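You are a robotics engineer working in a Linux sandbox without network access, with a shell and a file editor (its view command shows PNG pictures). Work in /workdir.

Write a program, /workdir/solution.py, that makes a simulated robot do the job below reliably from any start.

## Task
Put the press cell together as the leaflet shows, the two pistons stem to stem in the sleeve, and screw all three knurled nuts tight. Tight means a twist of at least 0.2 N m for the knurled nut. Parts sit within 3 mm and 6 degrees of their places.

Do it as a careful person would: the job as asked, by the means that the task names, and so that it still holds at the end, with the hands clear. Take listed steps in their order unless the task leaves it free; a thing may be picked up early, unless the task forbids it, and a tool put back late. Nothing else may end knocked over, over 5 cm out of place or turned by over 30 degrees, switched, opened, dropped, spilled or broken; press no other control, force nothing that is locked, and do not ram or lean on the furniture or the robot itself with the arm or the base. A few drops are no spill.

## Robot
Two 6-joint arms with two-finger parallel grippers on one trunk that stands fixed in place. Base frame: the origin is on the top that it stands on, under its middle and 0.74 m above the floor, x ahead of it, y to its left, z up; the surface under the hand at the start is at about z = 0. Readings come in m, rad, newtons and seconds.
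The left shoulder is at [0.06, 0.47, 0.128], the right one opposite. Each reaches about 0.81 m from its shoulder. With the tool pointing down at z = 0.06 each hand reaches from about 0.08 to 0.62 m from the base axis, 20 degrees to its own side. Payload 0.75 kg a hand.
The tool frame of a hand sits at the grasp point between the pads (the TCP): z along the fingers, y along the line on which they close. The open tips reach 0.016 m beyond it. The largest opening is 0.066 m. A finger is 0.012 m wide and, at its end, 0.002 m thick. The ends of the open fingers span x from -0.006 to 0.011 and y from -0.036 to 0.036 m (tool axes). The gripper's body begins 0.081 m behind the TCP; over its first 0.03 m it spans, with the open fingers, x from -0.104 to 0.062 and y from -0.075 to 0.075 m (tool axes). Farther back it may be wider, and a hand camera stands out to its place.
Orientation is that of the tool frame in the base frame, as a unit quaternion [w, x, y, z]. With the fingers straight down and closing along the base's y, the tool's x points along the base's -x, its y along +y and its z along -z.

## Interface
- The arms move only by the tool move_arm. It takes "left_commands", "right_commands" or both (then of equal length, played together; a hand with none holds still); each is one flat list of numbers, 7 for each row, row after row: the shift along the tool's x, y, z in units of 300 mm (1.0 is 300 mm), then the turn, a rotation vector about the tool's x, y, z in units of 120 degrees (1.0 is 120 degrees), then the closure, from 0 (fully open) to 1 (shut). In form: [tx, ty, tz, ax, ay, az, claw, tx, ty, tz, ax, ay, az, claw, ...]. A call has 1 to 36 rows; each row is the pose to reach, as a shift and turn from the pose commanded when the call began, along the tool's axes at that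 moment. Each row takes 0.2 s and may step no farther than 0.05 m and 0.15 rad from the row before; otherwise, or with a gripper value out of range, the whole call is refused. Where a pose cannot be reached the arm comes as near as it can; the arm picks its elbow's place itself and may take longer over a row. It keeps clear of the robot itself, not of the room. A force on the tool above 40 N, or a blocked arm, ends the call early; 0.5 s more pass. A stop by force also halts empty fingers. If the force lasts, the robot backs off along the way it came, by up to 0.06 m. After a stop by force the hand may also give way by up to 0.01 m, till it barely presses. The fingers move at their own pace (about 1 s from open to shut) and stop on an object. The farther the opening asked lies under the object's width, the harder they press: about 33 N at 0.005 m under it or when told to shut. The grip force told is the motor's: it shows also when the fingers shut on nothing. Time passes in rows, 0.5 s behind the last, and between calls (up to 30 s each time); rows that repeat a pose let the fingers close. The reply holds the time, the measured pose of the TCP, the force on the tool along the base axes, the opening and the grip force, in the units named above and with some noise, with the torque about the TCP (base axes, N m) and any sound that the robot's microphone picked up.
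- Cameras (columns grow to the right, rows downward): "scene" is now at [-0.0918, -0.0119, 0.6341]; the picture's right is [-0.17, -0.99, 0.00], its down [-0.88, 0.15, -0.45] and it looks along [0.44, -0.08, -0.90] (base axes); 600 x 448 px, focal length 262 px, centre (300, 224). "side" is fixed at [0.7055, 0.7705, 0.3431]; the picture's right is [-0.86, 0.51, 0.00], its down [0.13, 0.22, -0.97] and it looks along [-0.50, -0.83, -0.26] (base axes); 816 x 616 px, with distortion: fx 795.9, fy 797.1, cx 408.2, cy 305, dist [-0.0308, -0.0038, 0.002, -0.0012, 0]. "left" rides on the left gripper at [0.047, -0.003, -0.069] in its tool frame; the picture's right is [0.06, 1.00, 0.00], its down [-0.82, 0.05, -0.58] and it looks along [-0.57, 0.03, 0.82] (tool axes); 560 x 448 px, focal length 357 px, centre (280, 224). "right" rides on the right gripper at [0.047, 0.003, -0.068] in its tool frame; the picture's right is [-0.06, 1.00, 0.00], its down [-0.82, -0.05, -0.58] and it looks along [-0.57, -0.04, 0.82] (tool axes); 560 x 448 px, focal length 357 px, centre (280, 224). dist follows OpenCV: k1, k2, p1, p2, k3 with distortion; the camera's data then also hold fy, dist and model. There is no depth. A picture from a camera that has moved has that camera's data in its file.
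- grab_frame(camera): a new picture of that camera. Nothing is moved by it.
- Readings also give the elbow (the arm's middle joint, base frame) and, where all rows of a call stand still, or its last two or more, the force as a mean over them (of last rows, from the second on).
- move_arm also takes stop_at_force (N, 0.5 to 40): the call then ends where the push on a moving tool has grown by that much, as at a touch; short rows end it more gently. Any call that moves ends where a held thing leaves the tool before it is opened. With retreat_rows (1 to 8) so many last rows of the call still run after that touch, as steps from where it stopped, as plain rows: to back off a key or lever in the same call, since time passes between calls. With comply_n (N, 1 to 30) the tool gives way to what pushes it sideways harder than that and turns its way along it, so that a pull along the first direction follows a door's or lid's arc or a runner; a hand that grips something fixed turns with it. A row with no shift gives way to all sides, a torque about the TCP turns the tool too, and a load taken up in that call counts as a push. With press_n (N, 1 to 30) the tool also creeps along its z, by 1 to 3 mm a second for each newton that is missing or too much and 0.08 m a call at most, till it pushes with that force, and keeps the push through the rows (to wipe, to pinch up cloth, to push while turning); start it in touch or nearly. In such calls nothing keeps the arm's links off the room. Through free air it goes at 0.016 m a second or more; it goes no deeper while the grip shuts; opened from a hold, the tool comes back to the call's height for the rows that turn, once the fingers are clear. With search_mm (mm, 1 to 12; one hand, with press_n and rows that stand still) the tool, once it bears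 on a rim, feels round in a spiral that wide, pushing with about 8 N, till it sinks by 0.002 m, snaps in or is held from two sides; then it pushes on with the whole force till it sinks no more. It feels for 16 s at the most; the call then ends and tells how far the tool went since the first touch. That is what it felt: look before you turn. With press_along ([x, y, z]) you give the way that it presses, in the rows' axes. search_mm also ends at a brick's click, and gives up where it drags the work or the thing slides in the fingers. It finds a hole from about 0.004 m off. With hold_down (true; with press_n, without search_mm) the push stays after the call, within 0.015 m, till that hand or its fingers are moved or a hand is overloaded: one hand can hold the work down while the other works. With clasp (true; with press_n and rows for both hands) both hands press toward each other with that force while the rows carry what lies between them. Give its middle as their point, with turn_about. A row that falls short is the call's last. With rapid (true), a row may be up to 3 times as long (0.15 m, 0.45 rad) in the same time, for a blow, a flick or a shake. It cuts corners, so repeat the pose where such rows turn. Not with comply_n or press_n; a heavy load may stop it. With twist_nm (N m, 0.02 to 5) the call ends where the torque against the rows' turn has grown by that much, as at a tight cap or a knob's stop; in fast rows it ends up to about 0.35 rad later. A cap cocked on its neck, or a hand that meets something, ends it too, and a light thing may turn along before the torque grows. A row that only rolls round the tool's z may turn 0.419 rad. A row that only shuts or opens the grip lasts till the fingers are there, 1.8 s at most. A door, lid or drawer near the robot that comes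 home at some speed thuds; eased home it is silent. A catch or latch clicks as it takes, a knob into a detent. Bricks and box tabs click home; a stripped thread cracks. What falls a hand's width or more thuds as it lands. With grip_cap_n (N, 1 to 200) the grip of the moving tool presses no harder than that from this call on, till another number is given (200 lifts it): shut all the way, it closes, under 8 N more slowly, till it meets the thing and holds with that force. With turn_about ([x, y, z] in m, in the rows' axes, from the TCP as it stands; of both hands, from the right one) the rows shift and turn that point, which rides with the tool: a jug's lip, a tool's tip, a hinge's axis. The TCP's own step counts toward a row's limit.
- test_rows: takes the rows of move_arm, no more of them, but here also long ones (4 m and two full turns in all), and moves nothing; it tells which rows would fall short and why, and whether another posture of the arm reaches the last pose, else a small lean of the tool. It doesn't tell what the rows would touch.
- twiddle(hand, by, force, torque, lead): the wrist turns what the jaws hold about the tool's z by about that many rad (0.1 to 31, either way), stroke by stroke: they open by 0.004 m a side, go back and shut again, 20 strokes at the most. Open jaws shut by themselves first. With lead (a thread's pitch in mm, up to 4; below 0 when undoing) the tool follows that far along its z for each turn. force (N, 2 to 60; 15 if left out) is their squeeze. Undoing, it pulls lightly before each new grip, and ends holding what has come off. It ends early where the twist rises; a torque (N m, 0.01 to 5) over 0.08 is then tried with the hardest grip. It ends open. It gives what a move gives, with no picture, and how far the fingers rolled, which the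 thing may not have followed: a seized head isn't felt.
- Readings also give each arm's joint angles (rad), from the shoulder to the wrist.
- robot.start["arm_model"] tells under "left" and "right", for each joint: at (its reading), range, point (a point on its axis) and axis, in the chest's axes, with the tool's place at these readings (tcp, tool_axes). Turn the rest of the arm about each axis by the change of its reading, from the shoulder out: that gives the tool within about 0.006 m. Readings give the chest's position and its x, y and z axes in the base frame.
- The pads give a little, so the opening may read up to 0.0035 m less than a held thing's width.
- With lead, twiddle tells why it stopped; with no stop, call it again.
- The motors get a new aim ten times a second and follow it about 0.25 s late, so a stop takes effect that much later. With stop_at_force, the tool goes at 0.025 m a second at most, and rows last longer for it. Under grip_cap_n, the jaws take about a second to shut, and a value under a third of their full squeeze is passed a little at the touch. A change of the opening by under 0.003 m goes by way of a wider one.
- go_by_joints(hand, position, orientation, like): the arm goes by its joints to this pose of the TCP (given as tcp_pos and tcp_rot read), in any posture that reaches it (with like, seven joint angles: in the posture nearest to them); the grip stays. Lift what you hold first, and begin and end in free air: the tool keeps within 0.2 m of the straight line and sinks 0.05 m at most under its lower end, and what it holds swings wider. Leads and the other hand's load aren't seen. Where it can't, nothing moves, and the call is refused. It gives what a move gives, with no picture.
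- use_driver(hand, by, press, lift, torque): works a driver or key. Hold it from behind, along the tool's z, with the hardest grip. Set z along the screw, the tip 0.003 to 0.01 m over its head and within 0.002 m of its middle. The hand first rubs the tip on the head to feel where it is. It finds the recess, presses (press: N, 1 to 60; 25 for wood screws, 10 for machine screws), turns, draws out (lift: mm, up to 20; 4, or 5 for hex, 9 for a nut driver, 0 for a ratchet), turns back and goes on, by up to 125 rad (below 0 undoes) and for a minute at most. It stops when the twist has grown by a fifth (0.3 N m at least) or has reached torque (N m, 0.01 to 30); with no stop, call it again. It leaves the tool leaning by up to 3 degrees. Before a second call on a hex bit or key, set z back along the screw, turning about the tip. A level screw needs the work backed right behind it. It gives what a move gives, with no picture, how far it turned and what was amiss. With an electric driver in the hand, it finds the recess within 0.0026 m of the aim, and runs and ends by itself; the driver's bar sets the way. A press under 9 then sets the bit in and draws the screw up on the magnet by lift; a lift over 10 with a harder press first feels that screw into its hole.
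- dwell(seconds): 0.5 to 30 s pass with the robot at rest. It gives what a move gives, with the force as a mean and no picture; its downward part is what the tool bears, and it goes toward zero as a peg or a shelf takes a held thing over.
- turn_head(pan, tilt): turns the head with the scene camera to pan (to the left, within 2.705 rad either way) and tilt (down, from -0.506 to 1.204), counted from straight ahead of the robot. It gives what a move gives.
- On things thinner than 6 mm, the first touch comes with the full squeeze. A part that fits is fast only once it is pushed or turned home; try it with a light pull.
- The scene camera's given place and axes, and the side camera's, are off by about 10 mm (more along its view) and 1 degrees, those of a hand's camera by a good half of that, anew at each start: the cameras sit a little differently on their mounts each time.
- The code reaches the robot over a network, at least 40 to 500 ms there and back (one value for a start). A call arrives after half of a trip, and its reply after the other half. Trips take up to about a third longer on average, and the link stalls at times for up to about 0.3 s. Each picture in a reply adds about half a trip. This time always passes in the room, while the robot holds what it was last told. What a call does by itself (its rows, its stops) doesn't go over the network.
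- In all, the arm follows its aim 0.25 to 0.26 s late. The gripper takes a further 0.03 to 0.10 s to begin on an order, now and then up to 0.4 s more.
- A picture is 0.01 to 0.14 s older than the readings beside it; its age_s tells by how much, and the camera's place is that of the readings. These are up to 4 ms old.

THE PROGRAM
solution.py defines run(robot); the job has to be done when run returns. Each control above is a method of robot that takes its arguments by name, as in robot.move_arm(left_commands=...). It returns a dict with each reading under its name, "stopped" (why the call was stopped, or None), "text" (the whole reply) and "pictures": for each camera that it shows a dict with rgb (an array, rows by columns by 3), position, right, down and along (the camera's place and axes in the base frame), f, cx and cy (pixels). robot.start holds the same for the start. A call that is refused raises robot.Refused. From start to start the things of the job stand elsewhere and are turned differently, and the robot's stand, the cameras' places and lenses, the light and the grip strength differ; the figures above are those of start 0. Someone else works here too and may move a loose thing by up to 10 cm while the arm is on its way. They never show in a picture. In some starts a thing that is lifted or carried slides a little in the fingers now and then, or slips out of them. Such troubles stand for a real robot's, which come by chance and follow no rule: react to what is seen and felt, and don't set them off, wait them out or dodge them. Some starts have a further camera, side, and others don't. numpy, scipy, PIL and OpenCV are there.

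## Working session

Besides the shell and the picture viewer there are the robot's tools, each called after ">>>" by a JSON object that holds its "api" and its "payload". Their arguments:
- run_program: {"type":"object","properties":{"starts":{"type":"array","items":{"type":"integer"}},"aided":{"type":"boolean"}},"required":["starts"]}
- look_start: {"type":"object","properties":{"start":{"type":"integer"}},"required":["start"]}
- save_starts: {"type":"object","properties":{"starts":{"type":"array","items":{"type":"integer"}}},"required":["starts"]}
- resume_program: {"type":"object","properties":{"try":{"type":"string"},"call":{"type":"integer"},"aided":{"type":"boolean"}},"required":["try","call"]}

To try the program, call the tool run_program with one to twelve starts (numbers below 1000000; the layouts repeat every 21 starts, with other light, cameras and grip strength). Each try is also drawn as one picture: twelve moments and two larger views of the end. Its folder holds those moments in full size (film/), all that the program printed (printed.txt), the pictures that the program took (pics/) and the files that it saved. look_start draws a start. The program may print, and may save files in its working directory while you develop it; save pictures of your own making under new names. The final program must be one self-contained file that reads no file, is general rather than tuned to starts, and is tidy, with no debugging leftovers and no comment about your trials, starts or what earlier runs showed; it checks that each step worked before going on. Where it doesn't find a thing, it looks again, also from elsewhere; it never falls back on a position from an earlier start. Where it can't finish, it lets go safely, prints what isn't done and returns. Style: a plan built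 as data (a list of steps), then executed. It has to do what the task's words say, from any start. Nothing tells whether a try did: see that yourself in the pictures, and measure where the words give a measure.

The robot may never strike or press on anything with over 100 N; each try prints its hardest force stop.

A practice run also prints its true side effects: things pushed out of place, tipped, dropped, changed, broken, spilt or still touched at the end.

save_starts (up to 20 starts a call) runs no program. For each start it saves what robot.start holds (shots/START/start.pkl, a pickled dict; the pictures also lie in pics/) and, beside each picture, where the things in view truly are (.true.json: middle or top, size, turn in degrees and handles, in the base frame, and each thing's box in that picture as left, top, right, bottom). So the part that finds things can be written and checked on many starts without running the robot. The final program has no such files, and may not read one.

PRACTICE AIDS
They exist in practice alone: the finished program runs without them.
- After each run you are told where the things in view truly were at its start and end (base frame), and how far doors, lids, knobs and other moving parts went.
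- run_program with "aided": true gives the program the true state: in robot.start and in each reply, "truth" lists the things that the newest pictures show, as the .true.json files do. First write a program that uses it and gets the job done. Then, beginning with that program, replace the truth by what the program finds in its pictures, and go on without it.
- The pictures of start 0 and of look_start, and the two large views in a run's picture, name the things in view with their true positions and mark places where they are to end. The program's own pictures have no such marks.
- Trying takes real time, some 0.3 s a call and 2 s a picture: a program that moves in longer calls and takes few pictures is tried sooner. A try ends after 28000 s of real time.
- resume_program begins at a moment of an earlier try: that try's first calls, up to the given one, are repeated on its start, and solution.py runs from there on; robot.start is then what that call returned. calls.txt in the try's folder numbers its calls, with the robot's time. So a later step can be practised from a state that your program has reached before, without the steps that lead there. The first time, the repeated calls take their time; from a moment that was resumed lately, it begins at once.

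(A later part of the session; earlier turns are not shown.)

```bash
cd /workdir && cat src/65_grips.py src/80_handling.py
```

```text
# ---------------------------------------------------------------- ways to hold the parts

Grip = namedtuple('Grip', 'hold width cost')    # hold: the part's pose in the tool frame
Reach = namedtuple('Reach', 'cost tool q')      # a tool pose, and the arm's posture there

# Where the fingers can take a round part, in mm: the height of the end they come over, whether that
# is its upper end, how far they reach past it and the width there.
ZONES = {
    'cup': [(12, True, 7.5, 40), (0, False, 8, 40)],
    'piston': [(36, True, 15, 12), (14, True, 7.5, 30), (0, False, 11, 30), (36, True, 10.5, 12)],
    'sleeve': [(40, True, 15, 24)],
    'jacket': [(30, True, 15, 38)],
    'nut': [(18, True, 12, 25), (6, False, 10, 25)],
}
# Degrees between the fingers and the part's axis; above 0 the camera is beneath.
LEANS = (0, 10, 20, 30, 40, 50, 55, 60, 65, 85, -15, -25, -30, -35, -40, -65, -85)


def leaning(lean, reach, tip=TIP):
    """The tool pose whose finger ends reach that far under the origin, pointing down and along x."""
    slant = np.sin(lean)
    at = [slant * max(5 * MM, reach / 2), 0, 5 * MM * abs(slant) - reach]
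    return pose(turn(1, np.pi - lean), at) @ pose(p=-tip)


def grips_for(kind):
    if kind == 'plate':
        return [Grip(inv(pose(turn(2, way * np.pi / 2), [0, 31 * MM, 12 * MM]) @ leaning(lean * DEG, 9 * MM)),
                     22 * MM, abs(lean) / 20) for lean in (0, 20, -20, 40) for way in (1, -1)]
    deepest = max(reach for _, _, reach, _ in ZONES[kind])
    tip = TIP * UP if kind == 'nut' else TIP    # a nut goes on the wrist's own axis
    grips = [Grip(inv(pose(turn(1, 0 if upper else np.pi), z * MM * UP) @ leaning(lean * DEG, reach * MM, tip)),
                  width * MM, abs(lean) / 40 + (deepest - reach) / 5)
             for z, upper, reach, width in ZONES[kind] for lean in LEANS]
    if kind != 'piston':                        # lying against something, it can still be taken by its two ends
        shape = SHAPES[kind]
        flank = pose(np.roll(np.eye(3), 1, 0), [shape.radius, 0, shape.height / 2])
        grips += [Grip(inv(flank @ pose(turn(2, way)) @ leaning(0.0, 11 * MM)), shape.height, 2.0)
                  for way in (0, np.pi)]
    return grips


GRIPS = {kind: grips_for(kind) for kind in SHAPES}
STAND_OFF = pose(p=[0, 0, -55 * MM])            # from a grasp back to where the hand looks first
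GATE = 0.14                                     # a part this high is clear of the posts
SPARE = 16 * MM                                 # how much wider than a part the fingers open


def tightness(gap):
    return np.where(gap > 3 * MM, 20 * MM / np.maximum(gap, MM), np.inf)


def hidden(room, T):
    """How badly (0 to 1) a post right before the camera blocks its view of the fingers, at each tool pose."""
    line = apply(T, np.linspace(EYE, EYE + (TIP - EYE) / 3, 9))
    return np.clip(1 - drum_distance(line[..., None, :], room.tall_drums).min((1, 2)) / (8 * MM), 0, 1)


def turnable(room, T, q, grip):
    """Whether a hand may pass through these poses and postures while it turns a nut."""
    free = comfortable(q, 0.04) & (np.abs(q[:, 5]) < 2.9) & (q[:, 2] > 0.5)
    if free.any():
        free[free] = (room.link_gap(q[free]) > 6 * MM) & (room.hand_gap(T[free], grip.width + SPARE / 2) > 2 * MM)
    return free


def sweeps(room, T, q, grip):
    """For each of a ring of tool poses round a stud, the longest stroke (rad) that passes through it."""
    breaks = ~turnable(room, T, q, grip) | ~(np.abs(q - np.roll(q, 1, 0)).max(1) < 0.5)
    arc = np.cumsum(breaks) % max(1, breaks.sum())
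    return np.bincount(arc)[arc] * 2 * np.pi / len(T)


def best_reach(room, kind, at, grip, in_cell=False, near=None):
    """The best way for an arm to have a part at this pose in this grip, or None."""
    T = at @ symmetries(kind) @ inv(grip.hold)
    T = T[(T[:, 2, 2] < -0.35) & (np.abs(T[:, 2, 1]) < (0.3 if kind == 'plate' else 0.09))]
    if not len(T):
        return None
    if in_cell:
        path = np.array([shifted(T, up * UP) for up in np.linspace(0, GATE - lowest(kind, at), 9)])
    else:
        path = np.array([T, T @ pose(p=STAND_OFF[:3, 3] / 2), T @ STAND_OFF, shifted(T, 45 * MM * UP)])
    q = np.concatenate([room.build.joints(path, branch) for branch in (1, -1)], 1)
    path = np.concatenate([path, path], 1)
    fine = (comfortable(q, 0.06) & (np.abs(q - q[0]).max(-1) < 1.0)).all(0)
    if not fine.any():
        return None
    costs = np.zeros(fine.sum())
    if kind == 'nut' and in_cell:               # long strokes of the wrist alone are best
        strokes = np.concatenate([sweeps(room, T, ring, grip) for ring in np.split(q[0], 2)])[fine]
        costs += np.where(strokes > 0.9, 100 / strokes, np.inf) + 100 * grip.cost
    q, path = q[:, fine], path[:, fine]
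    if in_cell:
        costs += 4 * hidden(room, path[0])
    links = room.link_gap(q).min(0)
    costs += (0.3 * np.abs(q[0, :, 3]) + 0.1 * np.abs(q[0, :, 5]) + 0.25 / np.abs(q[..., 4]).min(0)
              + 0.3 / (q[..., 2].min(0) - 0.2) + np.maximum(0.03 - links, 0) / 0.01)
    if near is not None:
        costs += np.minimum(3 * np.abs(q[0] - near).max(1), 2)
    width = grip.width + (SPARE / 2 if in_cell else SPARE)
    bounds = costs + tightness(room.hand_gap(path[0], width)) + np.where(links > 8 * MM, 0, np.inf)
    best = Reach(np.inf, None, None)
    for k in np.argsort(bounds):
        if bounds[k] >= best.cost:
            break
        empty_handed = path[:, k] if in_cell else path[:-1, k]
        cost = costs[k] + tightness(min(*room.hand_gap(empty_handed, width), *room.hand_gap(path[:, k], grip.width)))
        if cost < best.cost and not room.barred(q[:, k], width):
            best = Reach(cost, path[0, k], q[0, k])
    return best if best.tool is not None else None


# ---------------------------------------------------------------- handling the parts

STAYS = np.array([1.2 * MM, 1.2 * MM, 0.8 * MM, 0.005, 0.005, 0.02])    # how far off a thing just seen may be
BASE_STAYS = np.array([0.8 * MM, 0.8 * MM, 0.7 * MM, 0.003, 0.003, 0.008])
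BASE_NUDGED = np.array([3 * MM, 3 * MM, 0.7 * MM, 0.003, 0.003, 0.05])
HELD_FAST = np.array([0.6 * MM, 0.4 * MM, 0.6 * MM, 0.01, 0.012, 0.01])
HELD_LOOSELY = np.array([4 * MM, 0.5 * MM, 4 * MM, 0.02, 0.12, 0.02])
PADS = pose(p=TIP - 6 * MM * UP)


def sight(bench, arm, part, near=False):
    """Measure where a part stands, from close by or from a viewpoint."""
    picture = arm.look()
    picture.solids = bench.solids(but=part)
    if near or bench.in_cell(part.middle):
        fit = picture.track(part.shape, part.pose, STAYS)
    else:
        upright = abs(part.pose[2, 2]) > 0.9 and part.kind != 'plate'
        turns = pose(turn(2, np.array([0] if upright else range(-20, 21, 4)) * DEG), part.middle)
        ways_up = [part.pose] + [part.pose @ upside_down('nut')] * (part.kind == 'nut')
        fit = max((picture.locate(part.shape, turns @ shifted(T, -part.middle), 20 * MM, ON_TABLE) for T in ways_up),
                  key=merit)
    log('sight', part.kind, '%.2f' % fit.score, fit.points, (fit.pose[:3, 3] - part.pose[:3, 3]) * 1e3, Part(part.kind, fit.pose).middle * 1e3, true_of(part.kind, part.middle))  # dev
    if fit.score > SEEN:
        part.pose = right_way_up(picture, part.kind, fit.pose)
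        if part.pose is not fit.pose:
            raise Trouble(f'the {part.kind} stands the other way up than it seemed')
    elif not near or (SEEN - fit.score) * len(picture.outline(part.shape, part.pose)[0]) > 8:
        bench.lose(part)
    if not near:
        take_stock(bench, picture)
    if part not in bench.parts:
        raise Trouble(f'the {part.kind} is not where it was seen last')


def check_grip(arm):
    if arm.width < 5 * MM:
        raise Trouble(f'the {arm.part.kind} is not in the fingers')


def check_hold(bench, arm):
    """See how the part sits in the fingers; the picture."""
    check_grip(arm)
    picture, part = arm.look(), arm.part
    picture.solids = bench.solids(but=part)
    pads, expected = arm.tool @ PADS, arm.tool @ arm.hold
    fit = picture.track(part.shape, expected, HELD_FAST, pads)
    swung = pads @ pose(turn(1, np.arange(-15, 16, 3) * DEG)) @ inv(pads) @ expected
    slid = picture.best_fit(part.shape, expected, HELD_LOOSELY, pads,
                            picture.search(part.shape, swung, 10 * MM, pads[:3, [0, 2]].T, count=6))
    log('hold', part.kind, '%.2f' % fit.score, fit.points, six(inv(pads) @ fit.pose @ inv(expected) @ pads), 'loose %.2f' % slid.score, six(inv(pads) @ slid.pose @ inv(expected) @ pads), 'w %.1f' % (arm.width * 1e3))  # dev
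    if slid.score > fit.score + 0.07 and slid.points > 25:
        fit = slid
    if fit.score > SEEN:
        arm.hold = inv(arm.tool) @ fit.pose
    part.pose = arm.tool @ arm.hold
    log('    at', part.middle * 1e3, 'tilt %.1f' % (np.arccos(part.pose[2, 2]) / DEG), true_of(part.kind, part.middle))  # dev
    return picture


def check_base(bench, picture):
    """Measure the base once more, so that it and the hand are known in the same picture."""
    picture.solids = [(part.shape, part.pose) for part in bench.parts if not part.seated]
    cell, base = bench.cell(), levelled(bench.base)
    fit = picture.best_fit(cell, base, BASE_STAYS, starts=[bench.base])
    log('    base %.2f' % fit.score, fit.points, six(pose(p=-bench.base[:3, 3]) @ fit.pose @ inv(bench.base) @ pose(p=bench.base[:3, 3])), fit.pose[:3, 3] * 1e3, true_of('press cell base', bench.base[:3, 3]))  # dev
    heights = picture.outline(cell, base)[0][:, 2]
    for good, degrees, reach in ((0.7, 8, 8 * MM), (SEEN + 0.05, 36, 35 * MM)):
        if fit.score < good and (heights < 20 * MM).any():      # the studs alone do not tell where it has gone
            turns = pose(turn(2, np.arange(-degrees, degrees + 1, 2) * DEG))
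            moved = picture.locate(cell, base @ turns, reach, BASE_NUDGED)
            if merit(moved) > merit(fit) + 12 and moved.score > fit.score + 0.04:
                log('    base moved %.2f' % moved.score, moved.points, six(inv(base) @ moved.pose))  # dev
                fit = moved
    if fit.score > SEEN:
        bench.move_base(fit.pose)
    elif fit.score < SEEN - 0.12 and len(heights) > 150:
        raise Trouble('the base is not where it was seen last')


def pick(bench, arm, part, grip):
    """Take a part from the table, or from where it sits amiss in the cell, and lift it."""
    in_cell = bench.in_cell(part.middle)
    opening = min(OPEN, grip.width + (SPARE / 2 if in_cell else SPARE))

    def grasp(near=None):
        reach = best_reach(bench.room(arm, without=part), part.kind, part.pose, grip, in_cell, near)
        if reach is None:
            raise Trouble(f'the {part.kind} cannot be gripped as planned')
        return reach

    def before(tool):
        return shifted(tool, (GATE - lowest(part.kind, part.pose)) * UP) if in_cell else tool @ STAND_OFF

    bench.take_turn(arm)
    reach = grasp()
    if not in_cell and bench.go_and_see(arm, part.middle, reach.q):
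        sight(bench, arm, part)
        reach = grasp(reach.q)
    bench.travel(arm, arm.build.joints_near(before(reach.tool), reach.q), opening)
    was = part.middle
    if not in_cell:
        sight(bench, arm, part, near=True)
    tool = shifted(reach.tool, part.middle - was)
    arm.glide(before(tool), tool)
    arm.settle(tool, within=(0.6 * MM, 0.6 * MM))
    log('at grasp', (point(arm.tool, TIP) - point(tool, TIP)) * 1e3)  # dev
    sight(bench, arm, part, near=True)
    held = inv(arm.tool) @ part.pose
    arm.fingers(0.0)
    if abs(arm.width - grip.width + 1.5 * MM) > 3.5 * MM:
        arm.fingers(opening)
        arm.glide(before(tool))
        part.doubtful = not in_cell
        raise Trouble(f'the fingers did not close on the {part.kind} as expected')
    arm.part, arm.hold, arm.grip = part, centred(part.kind, held, grip), grip
    if not part.threaded:
        arm.glide(shifted(arm.tool, (arm.free_height - tool[2, 3] if in_cell else 45 * MM) * UP), stride=20 * MM)
        check_hold(bench, arm)


def centred(kind, held, grip):
    """The pose in the tool frame that a part takes when the fingers close on it."""
    if kind == 'plate' or abs(grip.hold[1, 2]) > 0.9:           # held by flat faces
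        moves = to_six(inv(PADS) @ held @ symmetries(kind) @ inv(grip.hold) @ PADS)
        move = moves[np.argmin(norm(moves[:, 3:], axis=1))]
        return PADS @ from_six(move * [1, 0, 1, 0, 1, 0]) @ inv(PADS) @ grip.hold
    axis = held[:3, 2] * [1, 0, 1]
    return pose(swing(held[:3, 2], axis / norm(axis)) @ held[:3, :3], held[:3, 3] * [1, 0, 1])


def bring(bench, arm, at, height, in_cell=False):
    """Carry the part to that height over a pose; the pose, turned as the hand will have it."""
    reach = best_reach(bench.room(arm), arm.part.kind, at, arm.grip._replace(hold=arm.hold), in_cell, arm.q)
    if reach is None:
        raise Trouble(f'the {arm.part.kind} cannot be placed as it sits in the fingers')
    bench.travel(arm, arm.build.joints_near(shifted(reach.tool, height * UP), reach.q))
    return reach.tool @ arm.hold


def let_go(arm, spare):
    part, arm.part = arm.part, None
    part.pose = arm.tool @ arm.hold
    arm.ease()
    arm.fingers(min(OPEN, arm.grip.width + spare))


def put_down(bench, arm, rest):
    part, rest = arm.part, bring(bench, arm, rest, 45 * MM)
    check_hold(bench, arm)
    arm.glide(shifted(rest, 3 * MM * UP) @ inv(arm.hold))
    arm.settle(shifted(rest, -0.5 * MM * UP) @ inv(arm.hold), within=(3 * MM, 0.5 * MM), tries=2)
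    log('put at', six(inv(rest) @ arm.tool @ arm.hold))  # dev
    let_go(arm, SPARE)
    part.pose = shifted(rest, (part.pose[:3, 3] - rest[:3, 3]) * [1, 1, 0])
    arm.look(); log('left at', part.middle * 1e3, true_of(part.kind, part.middle))  # dev
    arm.glide(arm.tool @ STAND_OFF, stride=15 * MM)
    arm.look(); log('left at', part.middle * 1e3, true_of(part.kind, part.middle))  # dev


class Seating:
    """A held part on its way down into its seat."""

    def __init__(self, bench, arm, step):
        self.bench, self.arm, self.part = bench, arm, arm.part
        self.seat, self.entry, self.gate = step.seat, step.entry, GATE - lowest(step.kind, step.seat)

    @property
    def nose(self):
        """The middle of the end that goes in first, in the part's frame."""
        return point(inv(self.seat), [*self.seat[:2, 3], lowest(self.part.kind, self.seat)])

    def arrive(self):
        base = self.bench.base
        self.seat = inv(base) @ bring(self.bench, self.arm, base @ self.seat, self.gate, in_cell=True)
        self.measure()

    def measure(self):
        check_base(self.bench, check_hold(self.bench, self.arm))

    def above(self, height, spin=0.0):
        """The tool pose that has the part at this height over its seat, turned clockwise by spin."""
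        return shifted(self.bench.base @ self.seat @ pose(turn(2, -spin)), height * UP) @ inv(self.arm.hold)

    def approach(self):
        self.arm.glide(self.above(self.gate), self.above(self.entry + 4 * MM))

    @property
    def offset(self):
        return point(self.arm.tool @ self.arm.hold, self.nose) - point(self.bench.base @ self.seat, self.nose)

    def line_up(self):
        self.measure()
        self.arm.settle(self.above(self.entry + 2 * MM), point(self.arm.hold, self.nose), tries=4)
        log('settled', self.offset * 1e3)  # dev

    def lower(self, height, stride=3 * MM):
        self.arm.glide(self.above(height), stride=stride)
        log('pushed', '%.0f' % (height * 1e3), self.offset * 1e3, PX.last[f'{self.arm.side}_wrist_force'])  # dev
        return self.offset[2]

    def wiggle(self, height):
        """Push down while going round in a small circle."""
        self.arm.glide(*[shifted(self.above(height), r * MM * flat(k * np.pi / 4))
                         for k, r in enumerate([0.6] * 8 + [1.2] * 8 + [0])])
        log('wiggled', '%.0f' % (height * 1e3), self.offset * 1e3)  # dev
        return self.offset[2]

    def enter(self, depth):
        """Line the part up and push it that deep into its counterpart; whether it goes in."""
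        self.line_up()
        enough = max(self.entry - 0.55 * depth, self.entry / 2)
        return self.lower(self.entry - depth, 2 * MM) < enough or self.wiggle(self.entry - depth) < enough


def insert(bench, arm, step):
    """Lower the held part into its seat, and let go once it has entered."""
    seating = Seating(bench, arm, step)
    seating.arrive()
    seating.approach()
    for _ in range(3):
        if seating.enter(8 * MM):
            break
        arm.glide(seating.above(step.entry + 4 * MM))
    else:
        raise Trouble(f'the {step.kind} does not enter its seat')
    if step.entry > 8 * MM:
        seating.lower(-2 * MM)
    let_go(arm, SPARE / 2)
    arm.rise()


def check_seated(bench, arm, part, step):
    """Look from the side, and if in doubt from elsewhere too, whether a part sits in its seat."""
    amiss = Fit(None)
    for eye, slants in itertools.product(sorted(bench.arms, key=lambda a: a is not arm), ((50, 68), (25, 48))):
        bench.take_turn(eye)
        if not bench.go_and_see(eye, part.middle, slants=np.array(slants) * DEG):
            continue
        picture = eye.look()
        check_base(bench, picture)
        picture.solids = bench.solids(but=part)
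        seat = bench.base @ step.seat
        middle = pose(p=Part(part.kind, seat).middle)
        home = picture.track(part.shape, seat, np.array([0.4 * MM] * 3 + [0.008] * 3), middle)
        free = picture.track(part.shape, seat, np.array([3 * MM] * 3 + [0.1, 0.1, 0.01]), middle)
        off = to_six(inv(middle) @ free.pose @ inv(seat) @ middle)
        log('seated?', part.kind, '%.2f' % home.score, home.points, 'free %.2f' % free.score, six(from_six(off)), true_of(part.kind, part.middle), true_of('press cell base', part.middle))  # dev
        close = off[2] < 1.5 * MM and norm(off[:3]) < 3 * MM and norm(off[3:]) < 3.5 * DEG
        if home.score > max(SEEN, free.score - 0.04) or (free.score > SEEN and close):
            part.pose = right_way_up(picture, part.kind, seat)
            part.seated = part.pose is seat
            if not part.seated:
                raise Trouble(f'the {part.kind} sits the wrong way up')
            return
        amiss = max(amiss, free, key=SCORE)
    if amiss.score > SEEN:
        part.pose = amiss.pose
        raise Trouble(f'the {part.kind} sits askew or too high')
    bench.lose(part)
    raise Trouble(f'the {part.kind} is not to be seen in its seat')
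```

```bash
cd /workdir && cat src/30_room.py src/21_parts.py; cat dev/off.py; cat dev/p122.py
```

```text
# ---------------------------------------------------------------- obstacles and ways round them

MAST = np.array([0.0, 0.0, 0.08]), np.array([-0.165, 0.0, 0.67])
SHOULDERS = np.array([Build(side).root[:3, 3] * [1, 1, 0] for side in SIDE])
LEAFLET_HALF_WIDTH, LEAFLET_DEPTH, LEAFLET_HEIGHT, LEAFLET_SLOPE = 0.21, 0.193, 0.265, 62 * DEG
AMPLE = 12 * MM                                                 # a gap that needs no second thought
BENT = 0.2                                                      # rad by which a wrist is safely off straight


def fixtures(shoulders):
    """The foot of the mast, the head and the feet of the arms as upright drums (x, y, radius, foot, top)."""
    return [(0, 0, 0.052, 0, 0.066), (0, 0, 0.037, 0, 0.102), (-0.15, 0, 0.11, 0.59, 0.76)] + [
        (x - back, y, radius, 0, top) for x, y, _ in shoulders for back, radius, top in (
            (0, 0.11, 0.008), (0, 0.072, 0.085), (0, 0.055, 0.18), (0.09, 0.055, 0.065), (0.15, 0.06, 0.065))]


def barred_zones(shoulders):
    """The drums into which the robot itself lets no hand go."""
    return [(0, 0, 0.058, 0, 0.066)] + [
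        (x - back, y, radius, 0, top) for x, y, _ in shoulders for back, radius, top in (
            (0, 0.114, 0.1), (0, 0.08, 0.14), (0, 0.055, 0.22), (0.11, 0.08, 0.105))]


def rod_distance(points, a, b):
    share = ((points - a) * (b - a)).sum(-1, keepdims=True) / ((b - a)**2).sum(-1, keepdims=True)
    return norm(points - a - np.clip(share, 0, 1) * (b - a), axis=-1)


def drum_distance(points, drums):
    """Distance from points (..., 3) to drums (..., 5)."""
    out = np.sqrt((points[..., 0] - drums[..., 0])**2 + (points[..., 1] - drums[..., 1])**2) - drums[..., 2]
    over = np.maximum(points[..., 2] - drums[..., 4], drums[..., 3] - points[..., 2])
    return np.sqrt(np.maximum(out, 0)**2 + np.maximum(over, 0)**2) + np.minimum(np.maximum(out, over), 0)


def leaflet_distance(points, leaflet):
    """Distance to the leaflet's stand; its frame is at the middle of the lower edge, y to the back."""
    if leaflet is None:
        return np.full(points.shape[:-1], np.inf)
    x, y, z = np.moveaxis(apply(inv(leaflet), points), -1, 0)
    faces = np.stack([np.abs(x) - LEAFLET_HALF_WIDTH, y - LEAFLET_DEPTH,
                      np.maximum(z * np.cos(LEAFLET_SLOPE) - y * np.sin(LEAFLET_SLOPE),
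                                 z - LEAFLET_HEIGHT)])
    return norm(np.maximum(faces, 0), axis=0) + np.minimum(faces.max(0), 0)


def stages(a, b):
    """The postures by which an arm goes from a to b: the wrist passes through straight on its own."""
    if a[4] * b[4] > 0 and abs(a[4]) > BENT / 2:
        return [b]
    if abs(a[4]) < BENT:
        return [np.r_[a[:4], BENT * np.sign(b[4]), a[5]], b]
    at = a + (b - a) * a[4] / (a[4] - b[4])
    return [np.r_[at[:4], BENT * np.sign(end[4]), at[5]] for end in (a, b)] + [b]


class Room:
    """What one arm has to keep clear of."""

    def __init__(self, build, drums, leaflet, leaflet_margin, other_chain):
        self.build, self.leaflet, self.leaflet_margin = build, leaflet, leaflet_margin
        points, _, T = other_chain
        shoulders = build.root[:3, 3], points[0]
        self.drums = np.array(fixtures(shoulders) + drums)
        self.wide_drums = np.array(fixtures(shoulders) + barred_zones(shoulders) + drums)
        self.tall_drums = np.array([drum for drum in fixtures(shoulders=()) + drums if drum[4] > 0.06])
        self.rods = [(*MAST, 0.03), (points[0], points[2], 0.08), (points[2], points[3], 0.07),
                     (points[3], point(T, [0, 0, -0.07]), 0.13)]

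    def robot_distance(self, points):
        gaps = [rod_distance(points, a, b) - r for a, b, r in self.rods]
        return np.min([*gaps, leaflet_distance(points, self.leaflet) - self.leaflet_margin], 0)

    def link_gap(self, q):
        """Least gap (m) of the links, of the hand to its own arm and of the wrist to the waist's axis."""
        points, axes, T = self.build.chain(q)
        root, elbow, wrist = (points[..., k, None, :] for k in (0, 2, 3))
        upper, fore = np.linspace(0.45, 1, 5)[:, None], np.linspace(0.14, 1, 7)[:, None]
        centres = np.concatenate([root + upper * (elbow - root), elbow + fore * (wrist - elbow)], -2)
        radii = np.r_[[0.06] * 5, [0.045] * 7]
        behind_mast = np.maximum(centres[..., 0] + 0.15, -self.build.sign * centres[..., 1])
        gaps = [self.robot_distance(centres), centres[..., 2] - 0.02, behind_mast,
                drum_distance(centres[..., None, :], self.tall_drums).min(-1)]
        hand = apply(T, HAND_BALLS[:-2, :3])
        own = np.minimum(rod_distance(hand, root, elbow) - 0.04, rod_distance(hand, elbow, wrist) - 0.03)
        ahead = ((wrist - root)[..., 0, :] * np.cross(axes[..., 1, :], UP)).sum(-1)
        return np.min([(np.min(gaps, 0) - radii).min(-1), (own - HAND_BALLS[:-2, 3]).min(-1), ahead - 0.06], 0)

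    def ball_gap(self, T, balls, floor=0.0):
        """Least gap of balls (x, y, z, radius) that ride with the tool at poses T."""
        centres = apply(T, balls[:, :3])
        gaps = [self.robot_distance(centres), centres[..., 2] - floor,
                drum_distance(centres[..., None, :], self.wide_drums).min(-1)]
        return (np.min(gaps, 0) - balls[:, 3]).min(-1)

    def hand_gap(self, T, width):
        """The gap of the hand's true outline at each pose T, up to AMPLE; the finger ends get 4 mm more."""
        patches, centres, radii = hand_patches(round(width, 3))
        grace = 4 * MM * (patches[..., 2] > 0)
        drums = self.drums[drum_distance(T[:, None, :3, 3], self.drums).min(0) < 0.17]
        centres, gaps = apply(T, centres), np.minimum(AMPLE, self.ball_gap(T, HAND_BALLS[-2:]))
        i, j, k = np.nonzero(drum_distance(centres[..., None, :], drums) - radii[:, None] < AMPLE)
        np.minimum.at(gaps, i, (drum_distance(apply(T[i], patches[j]), drums[k, None]) + grace[j]).min(1))
        i, j = np.nonzero(np.minimum(self.robot_distance(centres), centres[..., 2]) - radii < AMPLE)
        points = apply(T[i], patches[j])
        np.minimum.at(gaps, i, (np.minimum(self.robot_distance(points), points[..., 2]) + grace[j]).min(1))
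        return gaps

    def barred(self, q, width):
        """Whether the robot, which goes by its readings, would keep the hand from one of these postures."""
        patches, centres, radii = hand_patches(round(width, 3))
        T, drums = Build(self.build.side).tool(q), np.array(barred_zones(SHOULDERS))
        i, j, k = np.nonzero(drum_distance(apply(T, centres)[..., None, :], drums) < radii[:, None] + 3 * MM)
        return (drum_distance(apply(T[i], patches[j]), drums[k, None]) < 3 * MM).any()

    def way(self, start, goal, balls):
        """Joint postures from start to goal whose straight connections are clear, or None."""
        def gap(q):
            return np.minimum(self.link_gap(q), self.ball_gap(self.build.tool(q), balls, floor=0.03))

        def clear(a, b):
            stops = [a, *stages(a, b)]
            q = np.vstack([np.linspace(u, v, int(np.abs((v - u) * lever).sum() / 0.015) + 2)
                           for u, v in zip(stops, stops[1:])])
            return (gap(q) >= needed(q)).all()

        def needed(q):                      # near either end, no more room than that end has
            away = norm((q[:, None] - ends) * lever, axis=-1)
            return np.minimum(0.02, (end_gaps - 0.003 + slope * away).min(-1))

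        lever = np.array([0.5, 0.5, 0.4, 0.2, 0.2, 0.1])
        ends = np.array([start, goal])
        end_gaps, slope = gap(ends), 0.25
        if clear(start, goal):
            return [start, *stages(start, goal)]
        for spread, slope in ((0.12, 0.25), (0.3, 0.25), (0.2, 0.08), (0.7, 0.08), (0.3, 0.02)):
            share = np.clip(DICE.uniform(-0.3, 1.3, (150, 1)) + DICE.normal(0, spread, (150, 6)), 0, 1)
            nodes = start + share * (goal - start) + spread * DICE.normal(
                [0, -1, -1, 0, 1, 0], [0.5, 1.5, 1.5, 0.5, 1.5, 0.5], (150, 6))
            nodes = np.vstack([ends, nodes[(gap(nodes) >= needed(nodes)) & comfortable(nodes)]])
            length = norm((nodes[:, None] - nodes) * lever, axis=-1) + 0.03
            cost, before = np.full(length.shape, np.inf), {0: None}
            cost[0, 1:] = length[0, 1:]
            for _ in range(1200):
                i, j = np.unravel_index(np.argmin(cost + 1.5 * length[1]), cost.shape)
                so_far, cost[i, j] = cost[i, j], np.inf
                if np.isinf(so_far):
                    break
                if not clear(nodes[i], nodes[j]):
                    continue
                before[j] = i
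                if j == 1:
                    route = []
                    while j:
                        route, j = stages(nodes[before[j]], nodes[j]) + route, before[j]
                    return [start, *route]
                cost[j] = so_far + length[j]
                cost[:, list(before)] = np.inf
        return None



def turned(*profile):
    return Shape([(0, 0, profile)])


def tube(bore, r, top):
    return turned((bore + 1.25, 0), (r - 0.5, 0), (r, 0.6), (r, top - 0.6), (r - 0.5, top), (bore + 1.25, top),
                  (bore, top - 1.4), (bore, 1.4), (bore + 1.25, 0))


POSTS = np.array([44 * flat((90 + 120 * k) * DEG)[:2] for k in range(3)])       # mm
POST = [(3.85, 14), (3.85, 94.3), (7.55, 94.3), (7.55, 102.3), (3.85, 102.3), (3.85, 123.4), (3.1, 124.3),
        (0, 124.3)]
PLATE_THIRD = [(50, -10.6), (54.6, -6), (54.6, 6), (50, 10.6)] + [
    21 * flat(a * DEG)[:2] for a in np.linspace(30.3, 89.7, 6)]
BASE = Shape([(0, 0, [(0, 3), (54.9, 3), (54.9, 13), (54, 14), (0, 14)])] + [(x, y, POST) for x, y in POSTS])
RING = turned((23, 14), (23, 17), (20.3, 17), (20.3, 14))      # on the base, round the lower cup's seat
SHAPES = {
    'cup': turned((0, 0), (19.1, 0), (20, 0.9), (20, 11.35), (19.5, 12), (16.35, 12), (15.3, 10.85),
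                  (15.3, 8.3), (0, 8.3)),
    'piston': turned((0, 0), (14.1, 0), (15, 1), (15, 13), (14.1, 14), (6, 14), (6, 35), (5.1, 36), (0, 36)),
    'sleeve': tube(6.2, 12, 40),
    'jacket': tube(12.3, 19, 30),
    'nut': turned((0, 0), (8, 0), (8, 6.2), (12.8, 6.2), (12.8, 18), (4.4, 18), (0, 7)),
    'plate': Plate([turn(2, heading(post))[:2, :2] @ corner for post in POSTS for corner in PLATE_THIRD],
                   12, POSTS, 6),
}
FINGER_EDGES = Lines(*[
    (np.array(edge) * MM + TIP + (0, OPEN / 2, 0)) * (1, side, 1) for side in (-1, 1)
    for edge in ([(5.3, 2.31, -1.5), (12.13, 17.74, -36)], [(-5.46, 0.15, -1.5), (-23.07, 5.05, -50)],
                 [(-3.6, 0, 0), (3.7, 0, 0)])])
# The tilts (degrees) at which a part can rest on the table; piston and nut can also lean on their thin end.
TILTS = {'cup': (0, 180, 90), 'piston': (0, 180, 90, 112.2), 'sleeve': (0, 90), 'jacket': (0, 90),
         'nut': (0, 180, 90, 52.3), 'plate': (0,)}


def lowest(kind, at):
    return apply(at, SHAPES[kind].cloud)[:, 2].min()


def resting(kind, spot, tilt, bearing=0.0):
    """The pose of a part that rests on the table with its middle over a spot."""
    T = pose(turn(2, bearing) @ turn(1, tilt * DEG), [*spot[:2], 0]) @ pose(p=-SHAPES[kind].height / 2 * UP)
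    return shifted(T, -lowest(kind, T) * UP)


def upside_down(kind):
    return pose(turn(1, np.pi), SHAPES[kind].height * UP)


def symmetries(kind):
    """Moves that bring a part onto itself."""
    spins = pose(turn(2, np.arange(0, 360, 120 if kind == 'plate' else 6) * DEG))
    return np.vstack([spins, spins @ upside_down(kind)]) if kind in ('sleeve', 'jacket') else spins


def drums_round(shape, at):
    """Upright drums (x, y, radius, foot, top) that contain a shape."""
    if not isinstance(shape, Plate) and abs(at[2, 2]) > 0.995:
        return [(*point(at, (x, y, z0))[:2], r, *sorted(point(at, (x, y, z))[2] for z in (z0 - MM, z1 + MM)))
                for x, y, r, z0, r1, z1 in shape.walls if r == r1 and z1 > z0]
    cloud, middle = apply(at, shape.cloud), point(at, shape.height / 2 * UP)[:2]
    return [(*middle, norm(cloud[:, :2] - middle, axis=1).max(), cloud[:, 2].min(), cloud[:, 2].max())]


class Part:
    def __init__(self, kind, at):
        self.kind, self.pose = kind, at
        self.shape = SHAPES[kind]
        self.seated = False
        self.doubtful = False                   # it did not behave as it was seen, and has to be made out anew
        self.threaded = False                   # a nut that has taken its thread cannot be lifted
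        self.twist = 0.0                        # N m with which a nut has been pulled up

    @property
    def middle(self):
        return point(self.pose, self.shape.height / 2 * UP)
from rv import *
import types,mod
mod.log=lambda *a:print(*a); mod.true_of=lambda *a:''; mod.six=six=lambda T:to_six(T)*np.r_[[1e3]*3,[1/DEG]*3]
np.set_printoptions(precision=2)
_t=open('/workdir/dev/tail.py').read(); exec(_t[_t.index('def restore'):_t.index('def from_truth')])
def bench_at(r,n):
    b=Bench.__new__(Bench); b.arms=[]; b.table=None; b.head_error=pose(); b.leaflet_margin=.01
    for s in SIDE: a=Arm.__new__(Arm); a.side=s; a.told=Build(s); a.calibration=Calibration(s,pose()); b.arms.append(a)
    restore(b,r.S[n]); return b
from off import *
r=Run('046_start122'); b=bench_at(r,max(k for k in r.S if k<=688))
for a in b.arms: print(a.side,six(a.build.root@inv(Build(a.side).root)),(a.build.root[:3,3]-Build(a.side).root[:3,3])*1e3)
for p in b.parts: print(p.kind,p.seated,p.middle*1e3,p.pose[:3,2])
print('base',b.base[:3,3]*1e3)
part=[p for p in b.parts if p.kind=='cup' and not p.seated][0]
for dx in (0,6,12):
  at=shifted(part.pose,[dx*MM,0,0])
  for arm in b.arms:
    room=b.room(arm,without=part,alone=True)
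    print(dx,arm.side,[(k//len(LEANS),LEANS[k%len(LEANS)],round(float(x.cost),1)) for k,g in enumerate(GRIPS['cup']) for x in [best_reach(room,'cup',at,g)] if x])
arm=b.arms[1]; room=b.room(arm,without=part,alone=True)
for k,g in enumerate(GRIPS['cup']):
    T=part.pose@symmetries('cup')@inv(g.hold); T=T[(T[:,2,2]<-.35)&(abs(T[:,2,1])<.09)]
    out=[]
    for t in T:
        path=np.array([t,t@pose(p=STAND_OFF[:3,3]/2),t@STAND_OFF,shifted(t,45*MM*UP)])
        g1=room.hand_gap(path,g.width+SPARE)*1e3
        for br in (1,-1):
            q=room.build.joints(path,br)
            if comfortable(q,.06).all(): out.append((round(float(min(g1.min(),room.link_gap(q).min()*1e3)),1),round(float(g1.min()),1),round(float(room.link_gap(q).min()*1e3),1),bool(room.barred(q,g.width+SPARE))))
    if out: print(k//len(LEANS),LEANS[k%len(LEANS)],sorted(out)[-2:])
```

```bash
cd /workdir && ls runs | tail -30; d=$(ls -d runs/048*206*); ls $d | head; cat $d/printed.txt; cat src/45_finding.py
```

```text
046_start96
046_start97
046_start98
046_start99
047_start108
047_start109
047_start110
047_start111
047_start112
047_start113
047_start114
047_start115
047_start116
047_start117
047_start118
047_start122
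048_start203
048_start204
048_start205
048_start206
048_start207
048_start208
048_start209
048_start210
048_start211
048_start212
048_start213
048_start214
049_start206
049_start212
calls.txt
film
film.png
pics
printed.txt
solution.py
lower cup, open side up, in the ring
  the cup is not where it was seen last
  the cup stands the other way up than it seemed
lower piston, stem up, in the cup
sleeve over the stem
jacket over the sleeve
upper piston, stem down, in the sleeve
upper cup, open side down, on the piston
  no arm can bring a cup to its seat
  the cup stands the other way up than it seemed
  no arm can bring a cup to its seat
  the cup stands the other way up than it seemed
  no arm can bring a cup to its seat
  no arm can bring a cup to its seat
Not done: upper cup, open side down, on the piston; top plate over the three posts; nut 1 screwed tight; nut 2 screwed tight; nut 3 screwed tight


# ---------------------------------------------------------------- finding things in pictures

SEEN = 0.45                                     # the least score of a fit that is believed
ON_TABLE = np.array([10 * MM, 10 * MM, 1.5 * MM, 0.006, 0.006, 0.3])    # how far off a thing may stand
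ANYHOW = np.array([20 * MM, 20 * MM, 20 * MM, 0.3, 0.3, 0.3])
# How a part's pixels compare with the table: bounds on their warmth at the 25th and at the 90th percentile,
# and on their median brightness.
COLOURS = {
    'cup': [(-0.15, 0.13), (-0.1, 0.2), (-0.25, 2)],
    'piston': [(-0.15, 0.13), (-0.1, 0.2), (-0.45, 2)],
    'sleeve': [(0.1, 0.4), (0.15, 0.45), (-2, 2)],
    'jacket': [(-0.15, 0.13), (-0.1, 0.2), (-2, -0.2)],
    'nut': [(-0.1, 1), (0.36, 2), (-2, 2)],
    'plate': [(-2, -0.2), (-2, 0.1), (-2, 2)],
}
LEAFLET_CORNERS = np.array([(x * LEAFLET_HALF_WIDTH, y, z) for x in (-1, 1) for y, z in (
    (0, 0), (LEAFLET_HEIGHT / np.tan(LEAFLET_SLOPE), LEAFLET_HEIGHT))])
LEAFLET_STAND = np.vstack([LEAFLET_CORNERS, LEAFLET_CORNERS[::2] + (0, LEAFLET_DEPTH, 0)])


def lattice(gap, height=0.0):
    """Level places round the robot, in rows and columns, and which of them an arm can reach."""
    x, y = np.meshgrid(np.arange(-0.2, 0.76, gap), np.arange(-0.8, 0.81, gap))
    places = np.dstack([x, y, np.full(x.shape, height)])
    return places, norm(places[:, :, None] - SHOULDERS, axis=-1).min(-1) < 0.72


def find_leaflet(picture):
    """The leaflet's pose: where its sheet covers the most of cream and the least of table and floor."""
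    bright, warm, plain = tints(picture.tone, picture.covered == 0)
    cream = plain & (warm + 0.4 * bright > 0.075) & (warm > 0.02) & (warm < 0.2)
    cream = cv2.morphologyEx(cream.astype(np.uint8), cv2.MORPH_CLOSE, np.ones((5, 5)))
    evidence = np.where(cream, 1, np.where(plain & (bright < -0.2), 0, -1)).astype(np.float32)

    def stand(x, y, angle):
        return pose(turn(2, angle), [x, y, 0]) @ pose(p=-LEAFLET_CORNERS.mean(0) * [1, 1, 0])

    def covers(place):
        sheet = np.zeros_like(cream)
        corners = picture.pixels(apply(stand(*place), LEAFLET_CORNERS))
        cv2.fillConvexPoly(sheet, cv2.convexHull(np.clip(corners, -2000, 2000).round().astype(np.int32)), 1)
        return cv2.mean(evidence, sheet)[0] * cv2.countNonZero(sheet)

    densest = cv2.minMaxLoc(cv2.GaussianBlur(cream.astype(np.float32), (0, 0), 40, borderType=cv2.BORDER_CONSTANT))[3]
    middle = picture.ground(np.array(densest), LEAFLET_HEIGHT / 2)
    places = [np.array([*middle[:2], angle]) for angle in np.arange(0, 360, 30) * DEG]
    for scale, keep in zip(0.7**np.arange(11), [12, 8, 6, 4, 3, 2, 2, 1, 1, 1, 1]):
        steps = DICE.normal(0, [0.05, 0.05, 0.25], (50, 3)) * scale
        places = sorted((max([place, *(place + steps)], key=covers) for place in places), key=covers)[-keep:]
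    return stand(*places[0]) if covers(places[0]) > 0.02 * picture.scale(middle)**2 else None


def best_base(picture):
    """The best fit of the base anywhere within reach."""
    places, near = lattice(0.16)
    starts = [start for place in places[near & (norm(places, axis=-1) > 0)]
              for start in picture.search(BASE, pose(turn(2, np.arange(0, 120, 10) * DEG), place), 0.085, count=1)]
    fits = [picture.fit(BASE, start, ON_TABLE * [1, 1, 6, 3, 3, 1]) for start in starts
            if drum_distance(start[:3, 3], np.array(fixtures(SHOULDERS))).min() > 0.03]
    return max(fits, key=merit, default=Fit(pose()))


def blobs(picture):
    """Places where something small stands out from the table, the plainest first."""
    places, near = lattice(2.5 * MM, 8 * MM)
    pixels = picture.pixels(places).astype(np.float32)
    shown = picture.shows(pixels.reshape(-1, 2)).reshape(near.shape)
    if not (shown & near).any():
        return []
    top = cv2.remap(np.clip(picture.tone * 0.95, 0, 255).astype(np.uint8), pixels, None, cv2.INTER_LINEAR)
    fill = cv2.blur(top * shown[..., None].astype(np.float32), (41, 41)) / (
        cv2.blur(shown.astype(np.float32), (41, 41))[..., None] + 1e-4)
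    ground = cv2.medianBlur(np.where(shown[..., None], top, fill).astype(np.uint8), 41)
    bright, _, plain = tints(ground, shown & near)
    sharp = cv2.morphologyEx(picture.tone, cv2.MORPH_GRADIENT, np.ones((5, 5))) - 6 * picture.grain
    contrast = np.maximum(norm(top.astype(np.float32) - ground, axis=2),
                          2 * cv2.remap(sharp.mean(2), pixels, None, cv2.INTER_LINEAR))
    spot = cv2.GaussianBlur(np.minimum(contrast, 40) * shown, (0, 0), 3.5)
    ring = cv2.circle(np.zeros((29, 29), np.uint8), (14, 14), 14, 1)
    line = np.max([np.minimum(np.roll(spot, step, (0, 1)), np.roll(spot, -step, (0, 1)))
                   for step in np.argwhere(ring[:15]) - 14], 0)
    table = shown & plain & (bright > -0.25)
    blue = tints(top, shown & near)[1] < -0.18
    salience = ((spot - 0.4 * cv2.dilate(spot, ring) - 0.3 * line + 10 * blue)
                * cv2.GaussianBlur(1.0 * table, (0, 0), 6) * (table & near))
    peaks = (spot >= cv2.dilate(spot, np.ones((17, 17)))) & (salience > 7)
    return list(places[peaks][np.argsort(-salience[peaks])])


def merit(fit):
    """How much of a picture a fit explains."""
    return (fit.score - 0.3) * fit.points


def attitudes(kind, spot, tilt):
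    """The poses, in all bearings that look different, of a part that rests at a spot with this tilt."""
    bearings = range(0, 120, 6) if kind == 'plate' else range(0, 360, 12) if tilt % 180 else [0]
    return np.array([resting(kind, spot, tilt, bearing * DEG) for bearing in bearings])


def coloured_like(picture, kind, at):
    """Whether a picture has the colour of this kind of part at a pose."""
    shape, (low, high) = SHAPES[kind], np.transpose(COLOURS[kind])
    pixels = picture.pixels(apply(at, 0.8 * shape.cloud + 0.1 * shape.height * UP))
    x, y = pixels[picture.shows(pixels)].round().astype(int).T
    if len(x) < 0.7 * len(pixels):
        return False
    bright, warm, _ = picture.tints
    colour = np.r_[np.percentile(warm[y, x], [25, 90]), np.median(bright[y, x])]
    return np.all((low < colour) & (colour < high))


def right_way_up(picture, kind, at):
    """A fitted pose, turned over if it is that of a standing cup whose top face says otherwise:
    an open one shows its far wall as a dark band between floor and rim."""
    eye, face = picture.camera[:3, 3], Part(kind, at).middle + SHAPES[kind].height / 2 * UP
    if kind != 'cup' or abs(at[2, 2]) < 0.9 or (eye - face)[2] < 0.37 * norm(eye - face):
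        return at
    rays = np.array([face + r * flat(heading(face - eye) + a)
                     for a in np.linspace(-0.9, 0.9, 15) for r in np.arange(-6, 19, 0.4) * MM])
    pixels = picture.pixels(rays).astype(np.float32)
    shown = (picture.shows(pixels) & in_sight(rays, eye, picture.solids)).reshape(15, -1).all(1)
    if shown.sum() < 5:
        return at
    tone = np.log(cv2.remap(picture.tone, pixels.reshape(15, -1, 2)[shown], None, cv2.INTER_LINEAR).mean(2))
    banks = np.minimum(np.maximum.accumulate(tone, 1), np.maximum.accumulate(tone[:, ::-1], 1)[:, ::-1])
    hollow = np.median((banks - tone).max(1)) > 0.07
    log('    hollow %.3f' % np.median((banks - tone).max(1)), 'FLIPPED' if hollow != (at[2, 2] > 0) else '')  # dev
    return at if hollow == (at[2, 2] > 0) else at @ upside_down(kind)


def all_round(fit):
    """Whether a fit rests on edges of more than one direction, unlike a fit on a seam of the table."""
    weak, firm = np.linalg.eigvalsh(fit.weight[:2, :2])
    return weak > 0.24 * firm


def plausibility(kind, fit):
    hollow = kind == 'cup' and fit.pose[2, 2] > 0.9             # a white cup's hollow shows only faintly
    return merit(fit) * (fit.score - 0.3) * (1.6 if hollow else 1.0)


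def identify(picture, spot, sought):
    """The part that rests at about this spot, or None. It has to stand upright unless some kinds are sought here,
    and to show plainly unless it is one of them."""
    found = []
    for lying in (False, True)[:1 + bool(sought)]:
        for kind, shape in SHAPES.items():
            for tilt in (tilt for tilt in TILTS[kind] if bool(tilt % 180) == lying):
                starts = picture.search(shape, attitudes(kind, spot, tilt), max(shape.height, shape.radius),
                                        count=16 if lying else 3)
                fits = [picture.fit(shape, T, ON_TABLE, pose(p=T[:3, 3]))
                        for T in starts if coloured_like(picture, kind, T)]
                found += [(kind, fit) for fit in fits if fit.score > 0.5 and all_round(fit)]
        kind, best = max(found, key=lambda entry: plausibility(*entry), default=(None, Fit(None)))
        identify.note = ' '.join('%s%.0f:%.2f/%.0f' % (k[:3], f.pose[2, 2], f.score, merit(f)) for k, f in sorted(found, key=lambda e: -plausibility(*e))[:5])  # dev
        if best.score > (0.7 if sought else 0.6) and merit(best) > 12:
            return Part(kind, best.pose)
    return Part(kind, best.pose) if merit(best) > 10 and kind in sought else None


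def any_attitude(kind):
    """The poses of a part about its middle, in all attitudes that look different."""
    most = {'sleeve': 90, 'jacket': 90, 'plate': 36}.get(kind, 180)
    angles = [(bearing, tilt, spin - bearing) for tilt in range(0, most + 1, 18)
              for bearing in np.linspace(0, 360, int(19 * np.sin(tilt * DEG)) + 1, endpoint=False)
              for spin in (range(0, 120, 10) if kind == 'plate' else [0])]
    return pose(Rotation.from_euler('ZYZ', angles, degrees=True).as_matrix()) @ pose(p=-SHAPES[kind].height / 2 * UP)


def fit_in_all(pictures, shape, T):
    """Lay a shape onto the edges of several pictures at once."""
    for width in (7, 5, 3, 2, 1.2, 0.8):
        fits = [picture.fit(shape, T, ANYHOW * width / 7, widths=[width]) for picture in pictures]
        weight = sum(fit.weight for fit in fits) + np.diag(ANYHOW**-2)
        T = T @ from_six(np.linalg.solve(weight, sum(fit.weight @ to_six(inv(T) @ fit.pose) for fit in fits)))
    points = sum(fit.points for fit in fits)
    return Fit(T, sum(fit.score * fit.points for fit in fits) / (points + 1), weight, points)


def find_astray(pictures, kind, place, solids):
    """The best fit of a part that lies anyhow near a place, among solids that may hide some of it."""
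    shape, poses = SHAPES[kind], any_attitude(kind)

    def fits_near(place, reach, depths, hiding):
        starts = []
        for picture, depth in itertools.product(pictures, depths):
            picture.solids = hiding
            found = picture.search(shape, shifted(poses, place + depth * picture.camera[:3, 2]), reach,
                                   picture.camera[:3, :2].T, count=12)
            picture.solids = solids
            starts += sorted((picture.fit(shape, T, ANYHOW, widths=(5, 3, 2, 1.2, 0.8)) for T in found), key=merit)[-2:]
        return [fit_in_all(pictures, shape, start.pose) for start in starts]

    rough = max(fits_near(place, 0.07, (-0.04, 0, 0.04), []), key=merit, default=Fit(pose(p=place)))
    log('   rough %.2f' % rough.score, rough.points)  # dev
    return max([rough, *fits_near(Part(kind, rough.pose).middle, 0.02, [0], solids),
                *fits_near(place, 0.04, [0], solids)], key=merit)
```

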